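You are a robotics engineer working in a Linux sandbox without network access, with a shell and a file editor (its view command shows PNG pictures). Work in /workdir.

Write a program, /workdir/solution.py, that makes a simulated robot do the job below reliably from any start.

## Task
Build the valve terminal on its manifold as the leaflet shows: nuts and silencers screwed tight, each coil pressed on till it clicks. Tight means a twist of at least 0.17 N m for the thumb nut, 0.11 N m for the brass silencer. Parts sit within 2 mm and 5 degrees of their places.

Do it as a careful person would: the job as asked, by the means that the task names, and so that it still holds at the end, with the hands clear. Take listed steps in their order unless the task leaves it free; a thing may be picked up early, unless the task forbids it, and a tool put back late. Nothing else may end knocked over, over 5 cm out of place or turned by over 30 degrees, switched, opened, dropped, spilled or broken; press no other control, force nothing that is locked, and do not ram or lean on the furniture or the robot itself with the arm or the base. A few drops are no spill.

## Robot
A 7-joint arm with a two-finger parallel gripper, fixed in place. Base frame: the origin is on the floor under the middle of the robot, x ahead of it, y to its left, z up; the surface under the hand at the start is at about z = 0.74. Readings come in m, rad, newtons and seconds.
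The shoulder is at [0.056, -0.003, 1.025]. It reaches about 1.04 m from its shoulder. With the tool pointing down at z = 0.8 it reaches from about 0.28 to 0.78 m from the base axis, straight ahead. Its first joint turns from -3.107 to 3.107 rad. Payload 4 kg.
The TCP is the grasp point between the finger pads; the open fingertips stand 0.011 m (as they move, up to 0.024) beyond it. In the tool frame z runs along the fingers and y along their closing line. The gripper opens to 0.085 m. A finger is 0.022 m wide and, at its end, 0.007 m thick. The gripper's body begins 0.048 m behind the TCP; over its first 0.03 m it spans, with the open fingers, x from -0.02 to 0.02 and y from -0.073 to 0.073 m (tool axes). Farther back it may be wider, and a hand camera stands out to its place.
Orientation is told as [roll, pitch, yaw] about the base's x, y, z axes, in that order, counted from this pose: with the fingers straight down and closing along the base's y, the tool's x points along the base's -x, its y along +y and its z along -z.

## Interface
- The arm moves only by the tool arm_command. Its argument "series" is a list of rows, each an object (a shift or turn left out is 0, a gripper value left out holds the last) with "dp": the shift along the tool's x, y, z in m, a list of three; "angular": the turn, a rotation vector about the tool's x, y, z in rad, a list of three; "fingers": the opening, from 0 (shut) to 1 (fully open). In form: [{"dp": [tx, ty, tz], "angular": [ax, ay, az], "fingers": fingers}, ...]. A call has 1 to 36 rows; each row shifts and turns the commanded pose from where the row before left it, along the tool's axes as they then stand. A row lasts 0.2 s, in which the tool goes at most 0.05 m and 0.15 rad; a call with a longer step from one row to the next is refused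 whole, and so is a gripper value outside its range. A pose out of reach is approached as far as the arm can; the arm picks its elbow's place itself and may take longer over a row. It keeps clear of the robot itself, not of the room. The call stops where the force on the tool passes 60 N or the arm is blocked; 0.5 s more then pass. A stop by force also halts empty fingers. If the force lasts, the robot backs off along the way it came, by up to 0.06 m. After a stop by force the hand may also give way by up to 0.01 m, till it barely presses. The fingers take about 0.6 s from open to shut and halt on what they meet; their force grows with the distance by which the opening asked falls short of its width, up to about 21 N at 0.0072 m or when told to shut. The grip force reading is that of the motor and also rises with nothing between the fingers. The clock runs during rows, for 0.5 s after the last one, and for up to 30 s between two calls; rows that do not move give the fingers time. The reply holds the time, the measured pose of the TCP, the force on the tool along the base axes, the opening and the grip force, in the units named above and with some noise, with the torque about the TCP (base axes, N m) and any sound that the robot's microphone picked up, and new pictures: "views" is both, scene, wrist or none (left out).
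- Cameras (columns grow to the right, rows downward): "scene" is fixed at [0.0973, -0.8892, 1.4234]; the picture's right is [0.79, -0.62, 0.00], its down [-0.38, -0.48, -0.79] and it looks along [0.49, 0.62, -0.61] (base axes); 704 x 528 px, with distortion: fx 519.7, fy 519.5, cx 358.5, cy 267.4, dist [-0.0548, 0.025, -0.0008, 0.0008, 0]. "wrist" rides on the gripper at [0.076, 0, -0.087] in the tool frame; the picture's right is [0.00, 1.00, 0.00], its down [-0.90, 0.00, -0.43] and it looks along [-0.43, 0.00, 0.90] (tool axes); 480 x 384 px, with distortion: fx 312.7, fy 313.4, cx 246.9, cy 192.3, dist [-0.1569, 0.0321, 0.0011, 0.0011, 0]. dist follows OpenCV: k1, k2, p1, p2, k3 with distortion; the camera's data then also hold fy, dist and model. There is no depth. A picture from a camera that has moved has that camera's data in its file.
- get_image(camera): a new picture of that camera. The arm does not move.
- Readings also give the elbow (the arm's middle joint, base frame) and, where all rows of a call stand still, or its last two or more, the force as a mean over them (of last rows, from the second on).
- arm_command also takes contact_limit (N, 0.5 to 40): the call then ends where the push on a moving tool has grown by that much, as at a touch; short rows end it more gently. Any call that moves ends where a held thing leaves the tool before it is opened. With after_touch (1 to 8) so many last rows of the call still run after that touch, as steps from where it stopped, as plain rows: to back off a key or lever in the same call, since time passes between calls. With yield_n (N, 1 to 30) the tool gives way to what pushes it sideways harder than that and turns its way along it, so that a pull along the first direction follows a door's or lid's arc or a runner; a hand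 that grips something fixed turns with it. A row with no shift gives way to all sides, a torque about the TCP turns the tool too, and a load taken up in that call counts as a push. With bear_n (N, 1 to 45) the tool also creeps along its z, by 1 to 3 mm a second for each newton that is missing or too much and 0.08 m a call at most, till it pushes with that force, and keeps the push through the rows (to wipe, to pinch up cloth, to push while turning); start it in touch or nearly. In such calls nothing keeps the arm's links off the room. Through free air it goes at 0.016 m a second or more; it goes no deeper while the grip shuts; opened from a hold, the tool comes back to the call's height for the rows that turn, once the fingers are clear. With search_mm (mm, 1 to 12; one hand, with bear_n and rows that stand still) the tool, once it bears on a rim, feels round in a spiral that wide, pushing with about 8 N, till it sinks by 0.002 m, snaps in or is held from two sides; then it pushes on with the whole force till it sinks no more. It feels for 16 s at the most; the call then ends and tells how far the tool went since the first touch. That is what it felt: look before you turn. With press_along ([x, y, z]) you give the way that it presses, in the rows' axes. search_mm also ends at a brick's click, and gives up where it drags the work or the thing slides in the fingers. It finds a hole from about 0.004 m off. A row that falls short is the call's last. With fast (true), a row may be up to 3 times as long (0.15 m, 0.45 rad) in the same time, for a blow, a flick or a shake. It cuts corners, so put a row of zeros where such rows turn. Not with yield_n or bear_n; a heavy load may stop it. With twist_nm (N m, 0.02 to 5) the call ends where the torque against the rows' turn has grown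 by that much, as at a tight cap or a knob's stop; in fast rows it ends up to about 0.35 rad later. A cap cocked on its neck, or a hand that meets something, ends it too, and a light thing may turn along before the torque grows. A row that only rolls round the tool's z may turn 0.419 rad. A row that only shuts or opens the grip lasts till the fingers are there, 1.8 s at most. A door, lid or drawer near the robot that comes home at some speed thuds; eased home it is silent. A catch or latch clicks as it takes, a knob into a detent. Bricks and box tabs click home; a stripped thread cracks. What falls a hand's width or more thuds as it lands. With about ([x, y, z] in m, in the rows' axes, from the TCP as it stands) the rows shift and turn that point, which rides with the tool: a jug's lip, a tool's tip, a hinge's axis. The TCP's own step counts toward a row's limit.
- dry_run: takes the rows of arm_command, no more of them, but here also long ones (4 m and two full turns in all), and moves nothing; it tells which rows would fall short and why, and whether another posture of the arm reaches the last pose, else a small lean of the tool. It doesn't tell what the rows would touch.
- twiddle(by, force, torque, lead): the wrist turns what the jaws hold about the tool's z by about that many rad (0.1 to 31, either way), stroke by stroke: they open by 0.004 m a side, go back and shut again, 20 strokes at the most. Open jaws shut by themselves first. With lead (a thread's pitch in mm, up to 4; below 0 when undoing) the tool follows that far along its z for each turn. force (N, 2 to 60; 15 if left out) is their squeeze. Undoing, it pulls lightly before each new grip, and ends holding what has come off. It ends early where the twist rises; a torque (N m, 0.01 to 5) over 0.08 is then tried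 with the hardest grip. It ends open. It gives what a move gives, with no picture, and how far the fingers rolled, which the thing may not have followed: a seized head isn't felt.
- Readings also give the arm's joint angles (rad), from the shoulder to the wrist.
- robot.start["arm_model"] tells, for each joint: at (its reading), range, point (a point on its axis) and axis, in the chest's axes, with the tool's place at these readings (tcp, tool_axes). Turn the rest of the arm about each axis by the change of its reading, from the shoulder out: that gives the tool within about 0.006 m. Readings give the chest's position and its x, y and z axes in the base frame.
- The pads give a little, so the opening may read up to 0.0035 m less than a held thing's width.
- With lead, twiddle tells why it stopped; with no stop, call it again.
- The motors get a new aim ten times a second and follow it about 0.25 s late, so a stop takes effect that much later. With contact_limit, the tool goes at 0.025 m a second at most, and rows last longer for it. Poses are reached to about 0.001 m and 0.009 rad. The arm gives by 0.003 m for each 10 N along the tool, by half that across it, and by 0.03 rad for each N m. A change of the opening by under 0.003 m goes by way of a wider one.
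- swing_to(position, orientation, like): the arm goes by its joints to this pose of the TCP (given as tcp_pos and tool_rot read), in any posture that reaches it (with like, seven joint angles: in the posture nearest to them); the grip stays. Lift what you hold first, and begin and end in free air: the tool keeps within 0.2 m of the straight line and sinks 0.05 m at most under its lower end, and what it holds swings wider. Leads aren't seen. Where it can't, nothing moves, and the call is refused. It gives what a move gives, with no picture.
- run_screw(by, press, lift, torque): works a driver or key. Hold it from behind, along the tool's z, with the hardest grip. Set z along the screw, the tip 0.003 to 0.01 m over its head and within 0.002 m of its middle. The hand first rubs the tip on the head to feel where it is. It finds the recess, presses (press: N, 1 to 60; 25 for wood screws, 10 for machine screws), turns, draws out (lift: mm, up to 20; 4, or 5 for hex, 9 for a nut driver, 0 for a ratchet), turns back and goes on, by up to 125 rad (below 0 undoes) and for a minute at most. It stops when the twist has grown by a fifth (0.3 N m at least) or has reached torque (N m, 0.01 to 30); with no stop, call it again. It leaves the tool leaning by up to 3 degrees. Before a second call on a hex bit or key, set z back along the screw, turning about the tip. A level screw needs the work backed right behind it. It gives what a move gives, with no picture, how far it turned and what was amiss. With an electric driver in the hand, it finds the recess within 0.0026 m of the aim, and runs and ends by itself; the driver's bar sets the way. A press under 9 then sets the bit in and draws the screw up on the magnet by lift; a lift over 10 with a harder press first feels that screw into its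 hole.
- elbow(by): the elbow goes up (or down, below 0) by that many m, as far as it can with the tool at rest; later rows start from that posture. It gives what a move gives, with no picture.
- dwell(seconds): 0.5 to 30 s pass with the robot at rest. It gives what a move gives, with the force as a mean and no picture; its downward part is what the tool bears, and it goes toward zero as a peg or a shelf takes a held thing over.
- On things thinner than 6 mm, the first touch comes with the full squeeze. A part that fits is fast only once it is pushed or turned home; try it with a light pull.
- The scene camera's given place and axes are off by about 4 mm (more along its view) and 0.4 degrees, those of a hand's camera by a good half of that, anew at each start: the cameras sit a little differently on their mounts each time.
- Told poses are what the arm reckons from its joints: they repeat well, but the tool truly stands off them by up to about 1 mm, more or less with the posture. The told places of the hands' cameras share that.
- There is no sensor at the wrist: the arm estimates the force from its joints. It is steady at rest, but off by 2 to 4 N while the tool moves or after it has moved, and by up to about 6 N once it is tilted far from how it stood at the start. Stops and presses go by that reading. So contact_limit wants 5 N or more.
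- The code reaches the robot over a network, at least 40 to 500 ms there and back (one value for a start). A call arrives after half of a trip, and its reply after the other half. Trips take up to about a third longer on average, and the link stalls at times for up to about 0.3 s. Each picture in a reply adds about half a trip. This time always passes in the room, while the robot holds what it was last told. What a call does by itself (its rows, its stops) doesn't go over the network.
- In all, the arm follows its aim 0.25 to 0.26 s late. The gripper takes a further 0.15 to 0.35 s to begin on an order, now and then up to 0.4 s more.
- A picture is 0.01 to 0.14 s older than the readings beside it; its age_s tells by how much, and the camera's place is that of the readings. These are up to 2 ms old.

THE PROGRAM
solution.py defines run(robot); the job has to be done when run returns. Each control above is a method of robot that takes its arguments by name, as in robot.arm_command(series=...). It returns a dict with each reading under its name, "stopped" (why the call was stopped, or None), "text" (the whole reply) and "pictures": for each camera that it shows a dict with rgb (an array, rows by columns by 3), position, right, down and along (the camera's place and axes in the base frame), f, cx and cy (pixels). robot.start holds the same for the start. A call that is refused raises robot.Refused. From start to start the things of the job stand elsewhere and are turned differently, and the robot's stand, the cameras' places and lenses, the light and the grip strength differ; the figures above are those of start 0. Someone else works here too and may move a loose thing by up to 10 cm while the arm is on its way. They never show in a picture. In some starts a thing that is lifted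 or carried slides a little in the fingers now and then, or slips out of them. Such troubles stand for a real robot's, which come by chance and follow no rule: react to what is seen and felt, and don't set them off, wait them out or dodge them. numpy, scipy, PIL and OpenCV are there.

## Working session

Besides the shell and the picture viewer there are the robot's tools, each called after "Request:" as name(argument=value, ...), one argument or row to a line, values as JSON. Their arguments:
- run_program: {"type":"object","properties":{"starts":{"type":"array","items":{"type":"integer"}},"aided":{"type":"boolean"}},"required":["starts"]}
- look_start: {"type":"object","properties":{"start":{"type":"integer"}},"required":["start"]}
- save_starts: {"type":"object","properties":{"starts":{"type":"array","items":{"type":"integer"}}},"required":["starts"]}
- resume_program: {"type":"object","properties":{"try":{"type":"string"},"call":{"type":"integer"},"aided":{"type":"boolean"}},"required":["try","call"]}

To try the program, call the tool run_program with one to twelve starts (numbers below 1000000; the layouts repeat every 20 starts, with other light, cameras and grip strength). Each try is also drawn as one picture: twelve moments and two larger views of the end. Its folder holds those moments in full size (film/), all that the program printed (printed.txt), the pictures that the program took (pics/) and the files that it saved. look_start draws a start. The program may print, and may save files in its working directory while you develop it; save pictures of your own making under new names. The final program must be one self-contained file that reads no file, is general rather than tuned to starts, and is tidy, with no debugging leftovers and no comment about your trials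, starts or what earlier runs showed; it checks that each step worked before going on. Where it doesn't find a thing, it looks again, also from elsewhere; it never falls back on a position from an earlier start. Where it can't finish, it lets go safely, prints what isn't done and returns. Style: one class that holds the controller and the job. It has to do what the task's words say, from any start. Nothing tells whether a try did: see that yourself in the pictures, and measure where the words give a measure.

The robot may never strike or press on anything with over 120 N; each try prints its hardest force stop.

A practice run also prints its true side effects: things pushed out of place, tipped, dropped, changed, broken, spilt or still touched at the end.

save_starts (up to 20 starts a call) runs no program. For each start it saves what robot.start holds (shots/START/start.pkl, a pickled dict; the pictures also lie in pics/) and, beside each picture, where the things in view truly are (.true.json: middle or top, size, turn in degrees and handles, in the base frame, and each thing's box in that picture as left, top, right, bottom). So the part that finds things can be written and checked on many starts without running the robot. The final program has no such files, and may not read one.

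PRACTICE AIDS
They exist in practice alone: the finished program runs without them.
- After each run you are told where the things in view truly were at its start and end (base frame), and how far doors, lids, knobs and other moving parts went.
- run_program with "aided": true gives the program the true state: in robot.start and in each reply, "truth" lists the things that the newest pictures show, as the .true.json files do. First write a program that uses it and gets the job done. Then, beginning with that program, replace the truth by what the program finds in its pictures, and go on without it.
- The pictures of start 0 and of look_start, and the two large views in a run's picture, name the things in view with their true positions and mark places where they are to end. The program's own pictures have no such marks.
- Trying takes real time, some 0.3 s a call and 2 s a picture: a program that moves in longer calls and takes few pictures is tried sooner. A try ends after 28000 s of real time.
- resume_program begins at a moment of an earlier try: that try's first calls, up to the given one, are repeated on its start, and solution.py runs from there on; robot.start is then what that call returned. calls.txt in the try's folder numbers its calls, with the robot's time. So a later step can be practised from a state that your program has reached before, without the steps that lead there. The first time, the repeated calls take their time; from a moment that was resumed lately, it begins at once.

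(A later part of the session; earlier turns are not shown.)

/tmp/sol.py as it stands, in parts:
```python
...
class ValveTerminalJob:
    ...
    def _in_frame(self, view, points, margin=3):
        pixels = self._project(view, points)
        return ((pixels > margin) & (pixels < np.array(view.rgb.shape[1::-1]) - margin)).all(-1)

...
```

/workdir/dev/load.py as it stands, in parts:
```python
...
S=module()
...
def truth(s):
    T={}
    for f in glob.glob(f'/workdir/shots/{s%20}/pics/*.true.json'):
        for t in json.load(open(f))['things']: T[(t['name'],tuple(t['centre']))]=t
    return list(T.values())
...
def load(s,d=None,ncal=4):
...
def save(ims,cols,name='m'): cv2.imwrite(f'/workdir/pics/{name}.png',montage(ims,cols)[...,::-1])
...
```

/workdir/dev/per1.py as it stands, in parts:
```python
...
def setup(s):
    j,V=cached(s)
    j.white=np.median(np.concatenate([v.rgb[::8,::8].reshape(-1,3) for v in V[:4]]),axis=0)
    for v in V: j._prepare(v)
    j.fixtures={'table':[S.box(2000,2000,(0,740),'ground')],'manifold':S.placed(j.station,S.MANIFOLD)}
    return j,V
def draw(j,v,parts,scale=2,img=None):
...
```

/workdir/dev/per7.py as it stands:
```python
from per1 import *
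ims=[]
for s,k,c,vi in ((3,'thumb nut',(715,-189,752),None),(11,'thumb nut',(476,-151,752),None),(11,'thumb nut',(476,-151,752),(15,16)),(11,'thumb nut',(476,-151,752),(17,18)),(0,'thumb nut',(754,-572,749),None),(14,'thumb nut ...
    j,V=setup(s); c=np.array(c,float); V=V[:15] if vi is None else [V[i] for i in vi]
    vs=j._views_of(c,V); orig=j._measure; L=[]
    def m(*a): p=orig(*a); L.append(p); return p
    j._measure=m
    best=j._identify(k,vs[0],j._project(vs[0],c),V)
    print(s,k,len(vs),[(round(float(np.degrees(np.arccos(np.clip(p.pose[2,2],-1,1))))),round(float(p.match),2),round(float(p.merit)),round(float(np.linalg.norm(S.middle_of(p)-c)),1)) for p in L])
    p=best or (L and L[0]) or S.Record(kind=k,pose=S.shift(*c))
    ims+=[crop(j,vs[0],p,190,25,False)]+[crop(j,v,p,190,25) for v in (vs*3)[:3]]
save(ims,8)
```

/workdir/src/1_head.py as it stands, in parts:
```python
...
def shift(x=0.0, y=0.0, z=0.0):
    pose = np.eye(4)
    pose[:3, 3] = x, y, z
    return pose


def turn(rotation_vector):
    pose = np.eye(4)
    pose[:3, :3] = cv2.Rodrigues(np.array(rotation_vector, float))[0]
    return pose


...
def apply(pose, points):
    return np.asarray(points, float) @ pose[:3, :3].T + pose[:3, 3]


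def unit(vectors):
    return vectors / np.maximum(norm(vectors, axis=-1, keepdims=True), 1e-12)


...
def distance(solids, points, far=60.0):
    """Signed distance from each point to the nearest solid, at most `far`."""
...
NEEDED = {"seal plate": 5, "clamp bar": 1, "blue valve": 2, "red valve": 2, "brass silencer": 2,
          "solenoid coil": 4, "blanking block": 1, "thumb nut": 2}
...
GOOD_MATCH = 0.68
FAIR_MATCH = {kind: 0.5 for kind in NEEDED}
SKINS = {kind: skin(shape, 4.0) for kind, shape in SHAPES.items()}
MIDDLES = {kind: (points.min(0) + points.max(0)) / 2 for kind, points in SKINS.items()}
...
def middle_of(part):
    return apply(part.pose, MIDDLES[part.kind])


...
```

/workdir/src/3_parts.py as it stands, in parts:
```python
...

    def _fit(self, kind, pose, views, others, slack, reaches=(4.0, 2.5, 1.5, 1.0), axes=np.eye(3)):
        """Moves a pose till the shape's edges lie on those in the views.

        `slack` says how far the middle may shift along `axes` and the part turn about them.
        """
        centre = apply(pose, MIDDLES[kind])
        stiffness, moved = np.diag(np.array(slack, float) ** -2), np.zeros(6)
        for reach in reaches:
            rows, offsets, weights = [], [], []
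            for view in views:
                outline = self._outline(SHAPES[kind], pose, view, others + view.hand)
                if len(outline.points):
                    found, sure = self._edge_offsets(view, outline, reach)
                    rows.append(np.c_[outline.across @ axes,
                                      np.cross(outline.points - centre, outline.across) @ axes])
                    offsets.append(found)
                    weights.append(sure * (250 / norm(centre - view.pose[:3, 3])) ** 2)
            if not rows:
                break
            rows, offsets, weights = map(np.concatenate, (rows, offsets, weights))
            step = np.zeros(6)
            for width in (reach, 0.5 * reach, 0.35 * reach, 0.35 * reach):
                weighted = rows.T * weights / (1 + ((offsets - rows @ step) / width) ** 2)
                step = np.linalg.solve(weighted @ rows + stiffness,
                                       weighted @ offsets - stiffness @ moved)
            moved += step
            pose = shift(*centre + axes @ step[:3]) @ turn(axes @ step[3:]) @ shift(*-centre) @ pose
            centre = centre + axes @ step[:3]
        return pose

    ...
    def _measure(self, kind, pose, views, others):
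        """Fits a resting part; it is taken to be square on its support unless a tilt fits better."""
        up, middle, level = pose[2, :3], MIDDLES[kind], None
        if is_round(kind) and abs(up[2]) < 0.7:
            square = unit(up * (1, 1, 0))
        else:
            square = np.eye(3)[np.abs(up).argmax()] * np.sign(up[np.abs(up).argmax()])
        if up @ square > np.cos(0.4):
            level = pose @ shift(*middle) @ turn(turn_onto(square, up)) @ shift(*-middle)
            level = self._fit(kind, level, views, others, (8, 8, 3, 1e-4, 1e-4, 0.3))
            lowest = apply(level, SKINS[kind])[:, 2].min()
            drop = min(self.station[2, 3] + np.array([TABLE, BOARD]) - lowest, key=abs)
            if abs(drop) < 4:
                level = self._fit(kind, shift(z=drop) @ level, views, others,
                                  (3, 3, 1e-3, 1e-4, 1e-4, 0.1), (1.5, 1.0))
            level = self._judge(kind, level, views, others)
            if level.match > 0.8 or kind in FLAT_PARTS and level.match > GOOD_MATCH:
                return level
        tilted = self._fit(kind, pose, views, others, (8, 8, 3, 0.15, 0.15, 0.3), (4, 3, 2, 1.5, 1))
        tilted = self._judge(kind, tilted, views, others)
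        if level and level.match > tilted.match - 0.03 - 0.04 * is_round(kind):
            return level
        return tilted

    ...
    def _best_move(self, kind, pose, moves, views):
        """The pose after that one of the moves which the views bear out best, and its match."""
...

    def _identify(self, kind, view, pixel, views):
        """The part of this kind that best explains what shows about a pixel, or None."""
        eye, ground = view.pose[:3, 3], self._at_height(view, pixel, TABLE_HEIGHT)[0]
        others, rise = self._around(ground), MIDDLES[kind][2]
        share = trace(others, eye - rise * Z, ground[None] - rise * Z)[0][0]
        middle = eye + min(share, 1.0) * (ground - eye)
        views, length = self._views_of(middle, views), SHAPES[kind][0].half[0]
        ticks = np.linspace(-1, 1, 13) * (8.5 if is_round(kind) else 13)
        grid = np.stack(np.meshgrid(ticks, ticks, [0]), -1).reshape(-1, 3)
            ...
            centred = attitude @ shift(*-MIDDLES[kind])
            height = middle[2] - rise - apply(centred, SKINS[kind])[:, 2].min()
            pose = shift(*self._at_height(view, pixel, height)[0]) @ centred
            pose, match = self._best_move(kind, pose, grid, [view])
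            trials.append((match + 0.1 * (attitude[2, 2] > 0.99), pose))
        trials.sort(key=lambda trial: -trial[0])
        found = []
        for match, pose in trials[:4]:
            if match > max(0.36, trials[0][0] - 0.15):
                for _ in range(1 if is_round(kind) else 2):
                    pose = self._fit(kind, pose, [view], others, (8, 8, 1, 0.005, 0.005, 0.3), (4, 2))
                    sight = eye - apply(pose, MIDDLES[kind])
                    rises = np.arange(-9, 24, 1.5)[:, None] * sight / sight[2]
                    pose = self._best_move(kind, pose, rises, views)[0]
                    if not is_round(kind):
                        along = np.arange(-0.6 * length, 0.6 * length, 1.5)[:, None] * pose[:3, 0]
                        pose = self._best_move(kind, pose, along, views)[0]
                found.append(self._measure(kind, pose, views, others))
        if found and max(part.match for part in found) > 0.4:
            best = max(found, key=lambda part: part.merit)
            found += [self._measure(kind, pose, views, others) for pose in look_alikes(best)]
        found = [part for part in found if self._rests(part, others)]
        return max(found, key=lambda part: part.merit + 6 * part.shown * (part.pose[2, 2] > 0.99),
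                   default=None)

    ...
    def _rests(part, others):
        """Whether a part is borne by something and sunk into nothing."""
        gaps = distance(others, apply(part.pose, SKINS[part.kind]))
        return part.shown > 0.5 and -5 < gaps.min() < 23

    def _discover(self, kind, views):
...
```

```bash
cd /workdir && export OMP_NUM_THREADS=1 OPENBLAS_NUM_THREADS=1 && python - <<'EOF'
p='src/3_parts.py'; s=open(p).read()
s=s.replace('''    def _identify(self, kind, view, pixel, views):''','''    def _home_in(self, kind, pose, views):
        """Tries ever smaller turns of a part that isn't upright, each with its best shift."""
        for angle, span in ((0.2, 6.0), (0.1, 3.0), (0.05, 1.5)):
            ticks = np.linspace(-span, span, 7)
            moves = np.stack(np.meshgrid(ticks, ticks, ticks[1::2]), -1).reshape(-1, 3)
            for axis in (Z, unit(np.cross(Z, pose[:3, 2]))):
                middle = apply(pose, MIDDLES[kind])
                turned = [shift(*middle) @ turn(a * axis) @ shift(*-middle) @ pose
                          for a in (0, angle, -angle)]
                pose = max((self._best_move(kind, p, moves, views) for p in turned),
                           key=lambda trial: trial[1])[0]
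        return pose

    def _identify(self, kind, view, pixel, views):''')
s=s.replace('''                        pose = self._best_move(kind, pose, along, views)[0]
''','''                        pose = self._best_move(kind, pose, along, views)[0]
                if abs(pose[2, 2]) < 0.9 and match > trials[0][0] - 0.08:
                    pose = self._home_in(kind, pose, views)
''')
s=s.replace('''        up, middle, level = pose[2, :3], MIDDLES[kind], None
''','''        up, middle, level = pose[2, :3], MIDDLES[kind], None
        reaches = (1.5, 1.0) if kind == "thumb nut" and abs(up[2]) < 0.7 else (4, 2.5, 1.5, 1)
''')
s=s.replace("(8, 8, 3, 1e-4, 1e-4, 0.3))","(8, 8, 3, 1e-4, 1e-4, 0.3), reaches)")
s=s.replace("(8, 8, 3, 0.15, 0.15, 0.3), (4, 3, 2, 1.5, 1))","(8, 8, 3, 0.15, 0.15, 0.3), reaches + (1,))")
s=s.replace("reaches=(4.0, 2.5, 1.5, 1.0), axes","reaches, axes")
open(p,'w').write(s)
EOF
time timeout 500 python dev/per7.py
```

```text
3 thumb nut 2 [(86, 0.82, 116, 1.7), (42, 0.43, 17, 8.9), (90, 0.36, 14, 1.8), (90, 0.48, 42, 6.9)]
11 thumb nut 3 [(90, 0.69, 142, 0.9), (70, 0.5, 68, 8.1), (86, 0.43, 45, 13.8), (62, 0.44, 20, 9.2), (88, 0.42, 33, 1.5), (90, 0.43, 40, 5.7)]
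11 thumb nut 2 [(90, 0.8, 117, 0.8), (90, 0.34, 10, 1.0), (90, 0.52, 53, 5.8)]
11 thumb nut 2 [(90, 0.81, 123, 1.0), (90, 0.34, 11, 1.4), (90, 0.49, 47, 5.6)]
0 thumb nut 1 [(0, 0.9, 55, 1.2), (42, 0.89, 53, 7.5), (41, 0.89, 53, 7.4), (166, 0.82, 54, 4.0), (164, 0.81, 54, 6.0)]
14 thumb nut 1 [(0, 0.96, 65, 1.1), (180, 0.79, 47, 1.3), (169, 0.83, 55, 5.2)]
9 thumb nut 3 [(0, 0.79, 99, 0.8), (47, 0.54, 43, 6.8), (45, 0.49, 21, 6.7), (45, 0.76, 79, 6.8), (180, 0.66, 35, 1.0), (180, 0.66, 36, 1.0)]
3 solenoid coil 3 [(107, 0.5, 134, 4.6), (66, 0.66, 247, 1.9), (73, 0.64, 219, 1.4), (0, 0.24, -109, 8.7), (110, 0.14, -212, 3.2)]
real	0m13.402s
user	0m12.513s
sys	0m0.878s
```

View /workdir/pics/m.png

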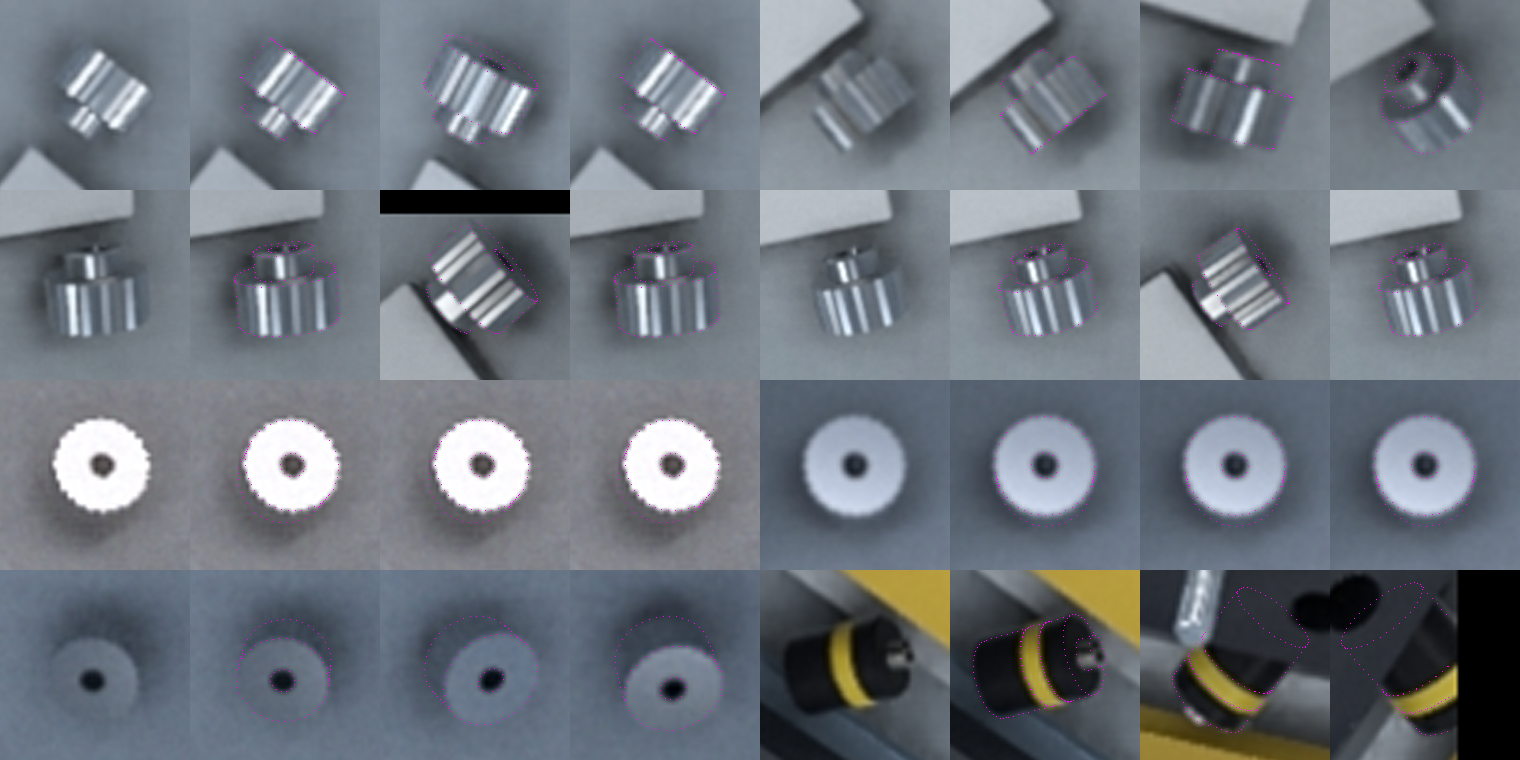

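```bash
cd /workdir && export OMP_NUM_THREADS=1 OPENBLAS_NUM_THREADS=1 && timeout 500 python dev/per4.py 3 11 && cat > /tmp/t.py <<'EOF'
import sys; sys.path.insert(0,'/workdir/dev')
from per1 import *
j,V=setup(3); parts,fx=pickle.load(open('/tmp/map3.pkl','rb'))
B=[p for p in parts if p.kind=='clamp bar']
for p in B: print(p.pose[:3,3],p.pose[:3,0],p.match,p.merit,p.shown)
print([t for t in truth(3) if t['name']=='clamp bar'])
vs=[v for v in V[:15] if j._in_frame(v,S.middle_of(B[0]),-60)]
save([draw(j,v,B,1) for v in vs[:6]],3)
EOF
python /tmp/t.py
```

```text
3 42s | seal  5 0.70/0.00 n5| clamp 2!! 0.79/0.00 n2| blue  2 0.77/0.00 n2| red v 2 0.81/0.00 n2| brass 2 0.82/0.00 n2| solen 4 0.67/0.15 n19| blank 1 0.72/0.32 n17| thumb 4!! 0.51/0.38 n23
11 42s | seal  5 0.69/0.00 n5| clamp 1 0.80/0.00 n2| blue  2 0.75/0.00 n2| red v 2 0.75/0.00 n2| brass 2 0.84/0.00 n2| solen 4 0.67/0.00 n23| blank 1 0.80/0.17 n16| thumb 3!! 0.60/0.45 n30
[595.26 -11.42 757.06] [ 1. -0. -0.] 0.8103504704900479 249.28136699254807 1.9318181818181817
[595.22 -11.53 758.3 ] [ 1. -0. -0.] 0.7935109690121218 123.67464230733117 1.0
[{'name': 'clamp bar', 'centre': [0.595, -0.012, 0.762], 'size': [0.242, 0.018, 0.008], 'yaw': 0.0, 'tilt': 0, 'foot_top_z': [0.758, 0.766], 'box': [366, 325, 484, 368]}]
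```

View /workdir/pics/m.png

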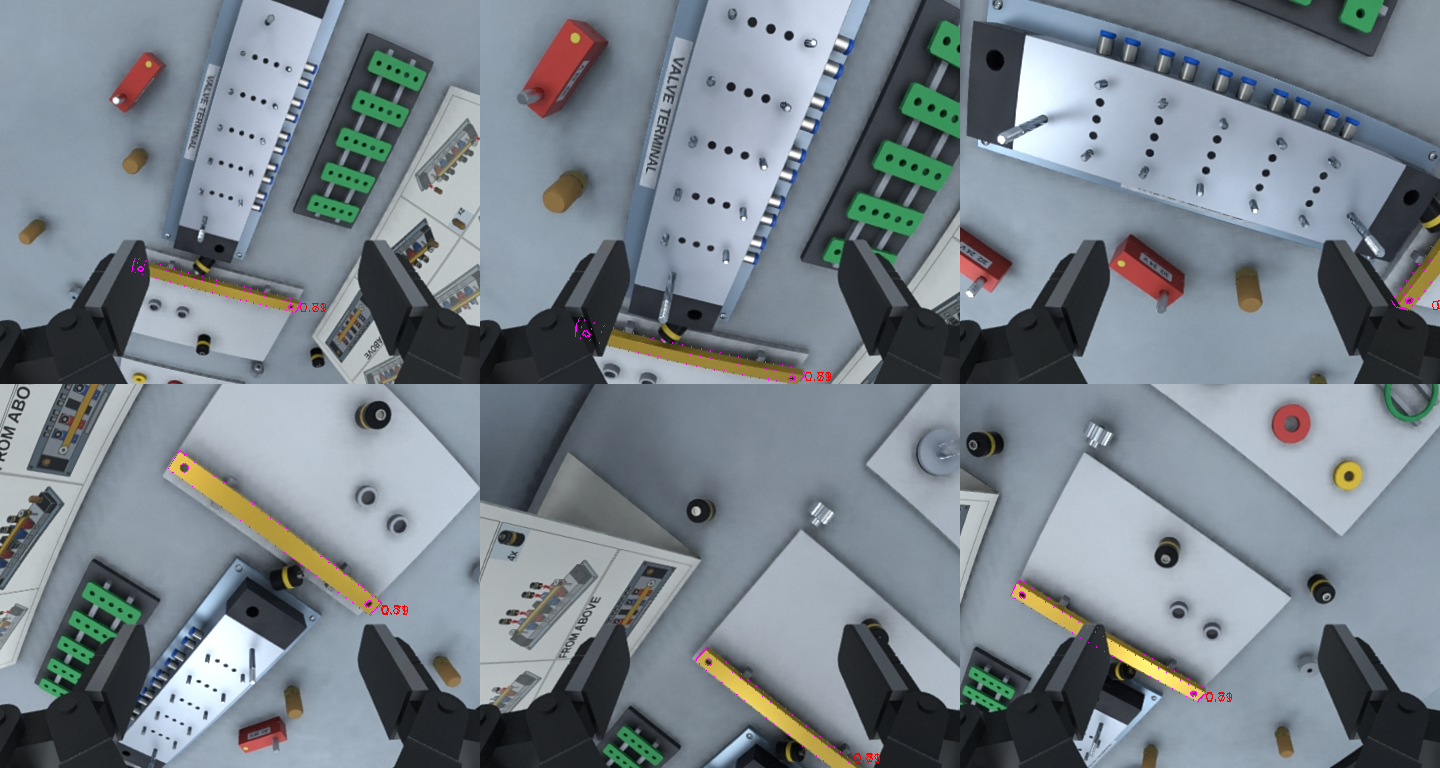

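```bash
cd /workdir && export OMP_NUM_THREADS=1 OPENBLAS_NUM_THREADS=1 && python - <<'EOF'
p='src/3_parts.py'; s=open(p).read()
s=s.replace('''        return part.shown > 0.5 and -5 < gaps.min() < 23
''','''        return (part.shown > 0.5 and -5 < gaps.min() < 23
                and distance(others, middle_of(part)[None])[0] > 1)
''')
s=s.replace("if abs(pose[2, 2]) < 0.9 and match > trials[0][0] - 0.08:","if abs(pose[2, 2]) < 0.9 and match > max(0.45, trials[0][0] - 0.05):")
open(p,'w').write(s)
EOF
timeout 560 python dev/per4.py
```

```text
0 31s | seal  5 0.72/0.00 n5| clamp 1 0.85/0.00 n3| blue  2 0.82/0.00 n2| red v 2 0.76/0.00 n2| brass 2 0.84/0.00 n2| solen 4 0.75/0.00 n27| blank 1 0.74/0.33 n24| thumb 2 0.82/0.48 n33
1 33s | seal  5 0.71/0.00 n5| clamp 1 0.82/0.00 n1| blue  2 0.76/0.00 n2| red v 2 0.76/0.00 n2| brass 2 0.77/0.00 n2| solen 4 0.67/0.06 n26| blank 1 0.65/0.30 n19| thumb 2 0.82/0.46 n27
2 34s | seal  5 0.66/0.00 n9| clamp 1 0.76/0.00 n1| blue  2 0.71/0.00 n2| red v 2 0.73/0.00 n2| brass 2 0.73/0.00 n2| solen 4 0.73/0.00 n21| blank 1 0.75/0.00 n17| thumb 3!! 0.57/0.29 n25
3 25s | seal  5 0.70/0.00 n5| clamp 1 0.81/0.20 n2| blue  2 0.77/0.00 n2| red v 2 0.81/0.00 n2| brass 2 0.82/0.00 n2| solen 4 0.52/0.16 n19| blank 1 0.72/0.16 n17| thumb 3!! 0.57/0.38 n23
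   solenoid coil [565.  15. 757.] err 4.5 tilt 105/66 m 0.52
6 29s | seal  5 0.69/0.00 n5| clamp 1 0.80/0.00 n1| blue  2 0.80/0.00 n3| red v 2 0.81/0.00 n2| brass 2 0.87/0.00 n2| solen 4 0.70/0.32 n23| blank 1 0.75/0.18 n19| thumb 2 0.69/0.44 n31
9 35s | seal  5 0.70/0.00 n5| clamp 1 0.78/0.00 n2| blue  2 0.73/0.00 n2| red v 2 0.71/0.00 n2| brass 2 0.75/0.00 n2| solen 4 0.75/0.36 n36| blank 1 0.82/0.29 n26| thumb 2 0.75/0.42 n31
10 26s | seal  5 0.70/0.00 n5| clamp 1 0.84/0.00 n1| blue  2 0.78/0.00 n3| red v 2 0.79/0.00 n2| brass 2 0.82/0.00 n2| solen 4 0.73/0.00 n20| blank 1 0.70/0.21 n16| thumb 2 0.78/0.38 n27
   solenoid coil [364.  43. 756.] err 3.6 tilt 0/0 m 0.76
11 30s | seal  5 0.69/0.00 n5| clamp 1 0.80/0.00 n2| blue  2 0.75/0.00 n2| red v 2 0.75/0.00 n2| brass 2 0.84/0.00 n2| solen 4 0.67/0.00 n23| blank 1 0.80/0.17 n16| thumb 2 0.69/0.44 n30
13 29s | seal  5 0.73/0.00 n5| clamp 1 0.87/0.00 n1| blue  2 0.76/0.00 n2| red v 2 0.78/0.00 n2| brass 2 0.77/0.00 n2| solen 4 0.77/0.33 n23| blank 1 0.70/0.20 n17| thumb 2 0.74/0.49 n33
14 32s | seal  5 0.70/0.00 n5| clamp 1 0.79/0.00 n1| blue  2 0.71/0.00 n2| red v 2 0.80/0.00 n2| brass 2 0.84/0.00 n2| solen 4 0.72/0.00 n20| blank 1 0.76/0.41 n16| thumb 3!! 0.51/0.42 n31
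16 32s | seal  5 0.70/0.00 n5| clamp 1 0.80/0.00 n1| blue  2 0.72/0.00 n2| red v 2 0.75/0.00 n2| brass 2 0.63/0.32 n4| solen 4 0.71/0.13 n19| blank 1 0.78/0.27 n12| thumb 2 0.75/0.36 n25
```

View /workdir/pics/m.png

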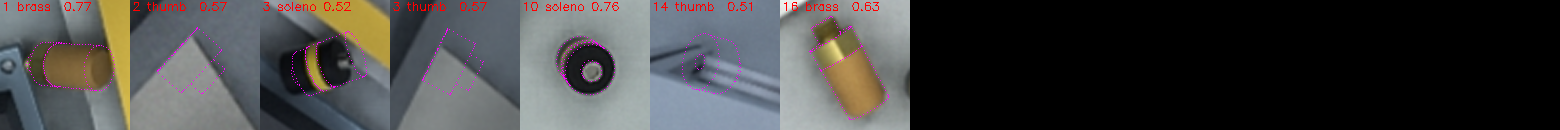

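```bash
cd /workdir && python - <<'EOF'
p='src/3_parts.py'; s=open(p).read()
s=s.replace("if abs(pose[2, 2]) < 0.9 and match > max(0.45, trials[0][0] - 0.05):","if abs(pose[2, 2]) < 0.9 and match > trials[0][0] - 0.08:")
s=s.replace("if match > max(0.36, trials[0][0] - 0.15):","if match > max(FAIR_MATCH[kind] - 0.14, trials[0][0] - 0.15):")
open(p,'w').write(s)
p='src/1_head.py'; s=open(p).read()
s=s.replace("FAIR_MATCH = {kind: 0.5 for kind in NEEDED}",'FAIR_MATCH = {kind: 0.6 if kind == "thumb nut" else 0.5 for kind in NEEDED}')
open(p,'w').write(s)
EOF
cat dev/mech.py | head -150; ls runs/008_start0; head -c 3500 runs/008_start0/printed.txt
```

```text
import numpy as np, cv2, pickle
from scipy.spatial.transform import Rotation as Rot
np.set_printoptions(precision=4,suppress=True)
R0=np.diag([-1.,1.,-1.])
def rpy2R(r): return Rot.from_euler('xyz',r).as_matrix()@R0
def Rz(a): return Rot.from_rotvec([0,0,a]).as_matrix()
def tip(w): return 0.011+np.sqrt(0.05715**2-(w/2-0.0055)**2)-0.04356
def wrap(a): return (a+np.pi)%(2*np.pi)-np.pi
class Arm:
    def __init__(s,robot):
        s.r=robot; s.take(robot.start); s.cp=s.p.copy(); s.cR=s.R.copy(); s.log=[]
    def take(s,r):
        s.last=r; s.p=np.array(r['tcp_pos']); s.R=rpy2R(r['tool_rot']); return r
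    def sync(s,g=1.0):
        s.cp=s.cp+g*(s.p-s.cp); s.cR=s.cR@Rot.from_rotvec(g*Rot.from_matrix(s.cR.T@s.R).as_rotvec()).as_matrix()
    def yaw(s): return np.arctan2(-s.cR[0,1],s.cR[1,1])
    def go(s,p,yaw=None,step=0.045,fingers=None,**k):
        p=np.array(p,float); y0=s.yaw(); yaw=y0 if yaw is None else yaw
        az0=np.arctan2(s.cp[1],s.cp[0]-.06); az1=np.arctan2(p[1],p[0]-.06)
        j0=s.last['joint angles'][6]; j0=j0+wrap(wrap(y0-az0+np.pi)-j0)
        dy=wrap(yaw-az1+np.pi)-j0+az1-az0
        if abs(wrap(yaw-y0))<0.05: dy=wrap(yaw-y0)
        n=max(1,int(np.ceil(max(np.linalg.norm(p-s.cp)/step,abs(dy)/0.14))))
        rows=[];p0=s.cp.copy()
        for i in range(1,n+1):
            P=p0+(p-p0)*i/n; R=Rz(y0+dy*i/n)@R0
            row={'dp':(s.cR.T@(P-s.cp)).tolist(),'angular':Rot.from_matrix(s.cR.T@R).as_rotvec().tolist()}
            if fingers is not None: row['fingers']=fingers/0.085
            rows.append(row); s.cp=P; s.cR=R
        while rows:
            r=s.take(s.r.arm_command(series=rows[:36],**k)); rows=rows[36:]
            if r['stopped']: print('stopped',r['stopped']); s.sync(); return r
        s.sync(0.4 if np.abs(r['contact_force']).max()<4 else 0)
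        return r
    def grip(s,w):
        r=s.take(s.r.arm_command(series=[{'fingers':w/0.085}])); print('  grip',w,r['width'],r['grasp_force'],s.p,r['contact_force'],r['time']); return r
    def pic(s,tag):
        r=s.r.get_image(camera='wrist'); s.log.append((s.p.copy(),s.R.copy(),r['pictures']['wrist'],tag,r.get('truth'))); return r
    def say(s,tag,full=False):
        r=s.last; print(' ',tag,s.p,r['contact_force'],r['width'],r['time'],[l for l in r['text'].split('\n') if not l.startswith(('time','tcp_pos','tool_rot','contact_force','width','grasp_force','joint','elbow','chest','torque'))])
    def pick(s,xy,ztip,yaw,w,margin=0.008):
        z=ztip+tip(w)
        s.go([s.cp[0],s.cp[1],0.90]); s.go([xy[0],xy[1],0.90],yaw,fingers=w+margin); s.go([xy[0],xy[1],z+0.025]); s.pic('pre')
        s.go([xy[0],xy[1],z],contact_limit=8); s.grip(0); s.go([xy[0],xy[1],0.90]); s.say('lifted')
M=np.array([0.5602,-0.1903,0.776])
calls.txt
film
film.png
log.pkl
pics
printed.txt
solution.py
  grip 0 0.024 20.9 [ 0.4967 -0.553   0.7774] [-0.1, 0.2, 1.1] 274.3
  lifted [ 0.4968 -0.552   0.9008] [-1.1, 0.2, -0.3] 0.024 275.7 []
stopped stopped in row 8: the force on the tool changed by as much as was asked; the commanded pose now lies on the row's line, as far along as the tool got
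  down 0.8522 [ 0.55   -0.3007  0.8471] [-1.0, 0.0, 0.7] 0.0232 282.9 ["stopped in row 8: the force on the tool changed by as much as was asked; the commanded pose now lies on the row's line, as far along as the tool got"]
   truth [([0.55, -0.3, 0.827], -102.0, 0)]
  search [ 0.55   -0.3006  0.8461] [-0.7, 0.9, 7.2] 0.0232 300.3 ['mean force: [-1.07, 0.28, 7.54]', 'the tool went since the first touch: [-0.0001, 0.0, -0.001]']
   truth [([0.55, -0.3, 0.826], -105.0, 0)]
  twiddle [ 0.5497 -0.3005  0.8429] [0.4, -0.4, 0.1] 0.0352 349.0 ['mean force: [0.33, -0.24, 0.14]', 'fingers rolled: 12.566', 'strokes: 5']
[0.007, -0.01, 0.005] -2.189
   truth [([0.55, -0.3, 0.825], -104.0, 0)]
  twiddle [ 0.5499 -0.3005  0.8409] [-0.5, 0.2, 0.4] 0.0352 406.8 ['mean force: [-0.55, 0.35, 0.23]', 'fingers rolled: 12.566', 'strokes: 5']
[-0.007, -0.012, 0.011] -2.164
   truth [([0.55, -0.3, 0.823], -104.0, 0)]
  twiddle [ 0.5502 -0.3001  0.8391] [0.0, -0.8, 0.1] 0.0352 464.6 ['mean force: [-0.05, -0.81, 0.09]', 'fingers rolled: 12.566', 'strokes: 5']
[-0.012, -0.015, 0.016] -2.152
   truth [([0.55, -0.3, 0.821], -104.0, 0)]
  twiddle [ 0.5498 -0.3001  0.8368] [-0.5, 0.9, 0.5] 0.0352 523.2 ['mean force: [-0.53, 0.65, 0.51]', 'fingers rolled: 12.566', 'strokes: 5']
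[-0.019, -0.019, 0.021] -2.138
   truth [([0.55, -0.3, 0.819], -104.0, 0)]
  twiddle [ 0.5515 -0.3011  0.8373] [0.0, 1.1, -0.1] 0.0348 598.0 ['mean force: [-0.4, 0.92, 0.26]', 'fingers rolled: 9.285', 'strokes: 9', 'stopped: the twist at the wrist rose to the torque asked for']
[0.012, 0.03, 3.028] 0.421
   truth [([0.55, -0.3, 0.817], 108.0, 0)]
  grip 0 0.0216 20.8 [ 0.3298 -0.3255  0.7742] [0.3, 0.8, 1.3] 607.2
  lifted [ 0.3305 -0.3262  0.9002] [-0.1, -0.8, -0.9] 0.0216 608.6 []
  down 0.8388 [ 0.5792 -0.1143  0.8384] [-1.2, -0.1, 4.0] 0.0216 616.0 ['heard: snap']
   truth [([0.579, -0.113, 0.817], 37.0, 0)]
  push [ 0.5793 -0.1142  0.8383] [-0.6, -0.6, 6.8] 0.0216 617.1 []
  push [ 0.5795 -0.1143  0.8382] [-2.0, 0.6, 8.9] 0.0216 618.1 []
  push [ 0.5797 -0.1142  0.8382] [-1.6, -0.1, 10.4] 0.0216 619.1 []
  push [ 0.58   -0.1144  0.838 ] [-2.1, 0.8, 13.8] 0.0216 620.2 []
  push [ 0.5801 -0.1143  0.838 ] [-4.0, 0.1, 15.8] 0.0216 621.2 []
  push [ 0.5804 -0.1145  0.8354] [-2.5, 0.3, 14.1] 0.0216 622.2 []
  push [ 0.5804 -0.1146  0.8354] [-4.2, 1.1, 17.0] 0.0216 623.3 []
  push [ 0.5804 -0.1145  0.8353] [-3.3, 0.1, 17.9] 0.0216 624.3 []
   truth [([0.58, -0.114, 0.817], 35.0, 0)]
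  grip 0.028 0.028 0.0 [ 0.5799 -0.1145  0.8356] [-1.4, -0.3, 0.5] 626.5
   truth [([0.579, -0.114, 0.818], 35.0, 0)]
  grip 0 0.0216 20.7 [ 0.3666 -0.561   0.774 ] [-1.6, -0.2, 0.6] 635.4
  lifted [ 0.3667 -0.5612  0.9001] [-0.3, 0.0, -1.0] 0.0216 636.6 []
stopped stopped in row 6: the force on the tool changed by as much as was asked; the commanded pose now lies on the row's line, as far along as the tool got
  down 0.8388 [ 0.58   -0.1522  0.8557] [0.5, -1.5, 3.2] 0.0216 643.7 ["stopped in row 6: the force on the tool changed by as much as was asked; the commanded pose now lies on the row's line, as far along as the tool got"]
   truth [([0.579, -0.114, 0.818], 35.0, 0)]
  search [ 0.5814 -0.1531  0.85  ] [-0.5, 0.5, 9.2] 0.02
```

View /workdir/start0/pics/000_scene.png

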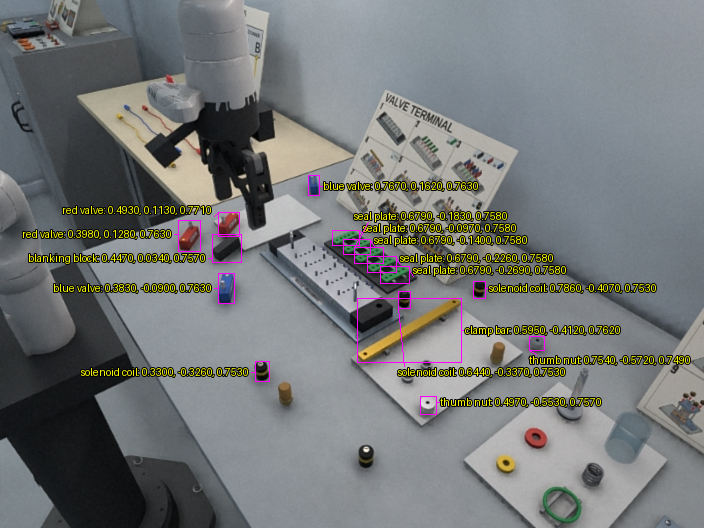

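```bash
cd /workdir && tail -c +3400 runs/008_start0/printed.txt | cut -c1-260; tail -40 runs/007_start0/solution.py | cut -c1-220; python - <<'EOF'
import pickle
s=pickle.load(open('/workdir/shots/0/start.pkl','rb')); print(list(s.keys()))
EOF
```

```text
   truth [([0.579, -0.114, 0.818], 35.0, 0)]
  search [ 0.5814 -0.1531  0.85  ] [-0.5, 0.5, 9.2] 0.0216 647.0 ['mean force: [-0.06, 0.85, 10.41]', 'the tool went since the first touch: [0.0014, -0.001, -0.005]', 'stopped in row 3: it sank and bears again, or is held from two sides; the commanded pose is 
   truth [([0.579, -0.114, 0.818], 35.0, 0)]
  grip 0.028 0.0276 0.1 [ 0.5815 -0.154   0.8546] [-0.3, -1.2, 2.3] 649.9
   truth [([0.579, -0.114, 0.818], 35.0, 0)]
  grip 0 0.02 20.7 [ 0.332  -0.4007  0.7883] [0.5, 0.6, 0.6] 659.0
  lifted [ 0.3321 -0.3998  0.9002] [-0.8, 0.2, -0.9] 0.02 660.2 []
stopped stopped in row 8: the force on the tool changed by as much as was asked; the commanded pose now lies on the row's line, as far along as the tool got
  down 0.8230 [ 0.5792 -0.0424  0.8185] [0.0, 0.5, 0.2] 0.02 667.7 ["stopped in row 8: the force on the tool changed by as much as was asked; the commanded pose now lies on the row's line, as far along as the tool got"]
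   truth []
  twiddle [ 0.5737 -0.0221  0.8172] [0.4, -0.7, -0.3] 0.0 698.2 ['mean force: [0.15, -0.67, -0.3]', 'fingers rolled: 3.491', 'strokes: 2', 'stopped: the grip shut on nothing']
[0.007, -0.007, 1.902] -0.984
   truth []
  twiddle [ 0.5737 -0.0221  0.8172] [0.2, -0.8, -0.2] 0.0 700.5 ['mean force: [0.16, -0.76, -0.23]', 'fingers rolled: 0.0', 'strokes: 0', 'stopped: the jaws are shut, and hold nothing']
[0.007, -0.007, 1.902] -0.984
   truth []
  twiddle [ 0.5737 -0.0221  0.8172] [0.3, -0.9, -0.2] 0.0 702.8 ['mean force: [0.26, -0.85, -0.19]', 'fingers rolled: 0.0', 'strokes: 0', 'stopped: the jaws are shut, and hold nothing']
[0.007, -0.007, 1.902] -0.984
   truth []
  twiddle [ 0.5737 -0.0221  0.8172] [0.4, -0.8, -0.4] 0.0 705.1 ['mean force: [0.38, -0.89, -0.33]', 'fingers rolled: 0.0', 'strokes: 0', 'stopped: the jaws are shut, and hold nothing']
[0.007, -0.007, 1.902] -0.984
   truth []
  twiddle [ 0.5737 -0.0221  0.8172] [0.4, -1.0, 0.0] 0.0 707.3 ['mean force: [0.39, -0.92, -0.21]', 'fingers rolled: 0.0', 'strokes: 0', 'stopped: the jaws are shut, and hold nothing']
[0.007, -0.007, 1.902] -0.984
   truth []
    def pick(s,xy,ztip,yaw,w,margin=0.008):
        z=ztip+tip(w)
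        s.go([s.cp[0],s.cp[1],0.90]); s.go([xy[0],xy[1],0.90],yaw,fingers=w+margin); s.go([xy[0],xy[1],z+0.025]); s.pic('pre')
        s.go([xy[0],xy[1],z],contact_limit=8); s.grip(0); s.go([xy[0],xy[1],0.90]); s.say('lifted')
M=np.array([0.5602,-0.1903,0.776])
def run(robot):
    a=Arm(robot); pi=np.pi
    a.go([0.5,-0.2,1.0],pi,fingers=0.022); a.go(M+[0,0.02,0.05]); a.go(M+[0,0.019,0.03],step=0.005)
    a.go(M+[0,0.019,0.018],step=0.001,contact_limit=5); a.say('touch',True)
    a.take(robot.dwell(seconds=0.5)); a.say('dwell'); a.go(M+[0,0.019,0.05])
    for i,y in enumerate((-0.097,-0.14,-0.183,-0.226,-0.269)):
        print('seal',i); w=0.022
        a.pick((0.679,y),0.7563,pi,w)
        t=M+[0,0.076-0.038*i,tip(w)+0.0003]+[0,0.0005*i,0]
        a.go([t[0],t[1],0.9]); a.go(t+[0,0,0.025]); a.go(t+[0,0,0.016],step=0.004); a.pic('hover')
        a.go(t+[0,0,-0.001],step=0.003,contact_limit=8); a.say('down %.4f'%t[2])
        if a.p[2]>t[2]+0.002:
            a.take(robot.arm_command(series=[{}]*3,bear_n=8,search_mm=3)); a.sync(); a.say('search')
        a.grip(0.03); a.go([t[0],t[1],0.86]); r=a.pic('after')
    print([(t['name'],t['centre'],t['yaw'],t['tilt']) for t in r['truth'] if 'seal' in t['name']])
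    for i,(xy,z,yaw) in enumerate((((0.383,-0.09),0.74,145),((0.398,0.128),0.74,-47),((0.447,0.034),0.744,105),((0.767,0.162),0.74,152),((0.493,0.113),0.748,125))):
        print('valve',i); w=0.064
        ty=np.radians(yaw); flip=i in(1,)
        a.pick(xy,z+0.011,ty+flip*pi,w,0.012)
        t=M+[0,0.076-0.038*i,0.004+0.011+tip(w)]
        a.go([t[0],t[1],0.9],-pi/2+flip*pi); a.go(t+[0,0,0.025]); a.go(t+[0,0,0.014],step=0.004); a.pic('hover')
        a.go(t+[0,0,-0.002],step=0.003,contact_limit=8); a.say('down %.4f'%t[2])
        if a.p[2]>t[2]+0.002:
            a.take(robot.arm_command(series=[{}]*3,bear_n=10,search_mm=3)); a.sync(); a.say('search')
        a.grip(0.076); a.go([t[0],t[1],0.88]); r=a.pic('after')
    print([(t['name'],t['centre'],t['yaw'],t['tilt']) for t in r['truth'] if 'valve' in t['name'] or 'block' in t['name']])
    w=0.018
    a.pick((0.595,-0.412),0.755,pi,w)
    t=M+[-0.010,0,0.030-0.003+tip(w)]
    a.go([t[0],t[1],0.9],pi/2); a.go(t+[0,0,0.035]); a.go(t+[0,0,0.024],step=0.004); a.pic('hover')
    a.go(t+[0,0,-0.002],step=0.003,contact_limit=8); a.say('down %.4f'%t[2])
    if a.p[2]>t[2]+0.005:
        a.take(robot.arm_command(series=[{}]*3,bear_n=10,search_mm=3)); a.sync(); a.say('search')
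    a.grip(0.024); a.go([t[0],t[1],0.88]); r=a.pic('after')
    pickle.dump(a.log,open('log.pkl','wb'))
['stopped', 'text', 'time', 'tcp_pos', 'tool_rot', 'contact_force', 'torque', 'width', 'grasp_force', 'joint angles', 'elbow', 'chest position', 'chest axes', 'pictures', 'arm_model']
```

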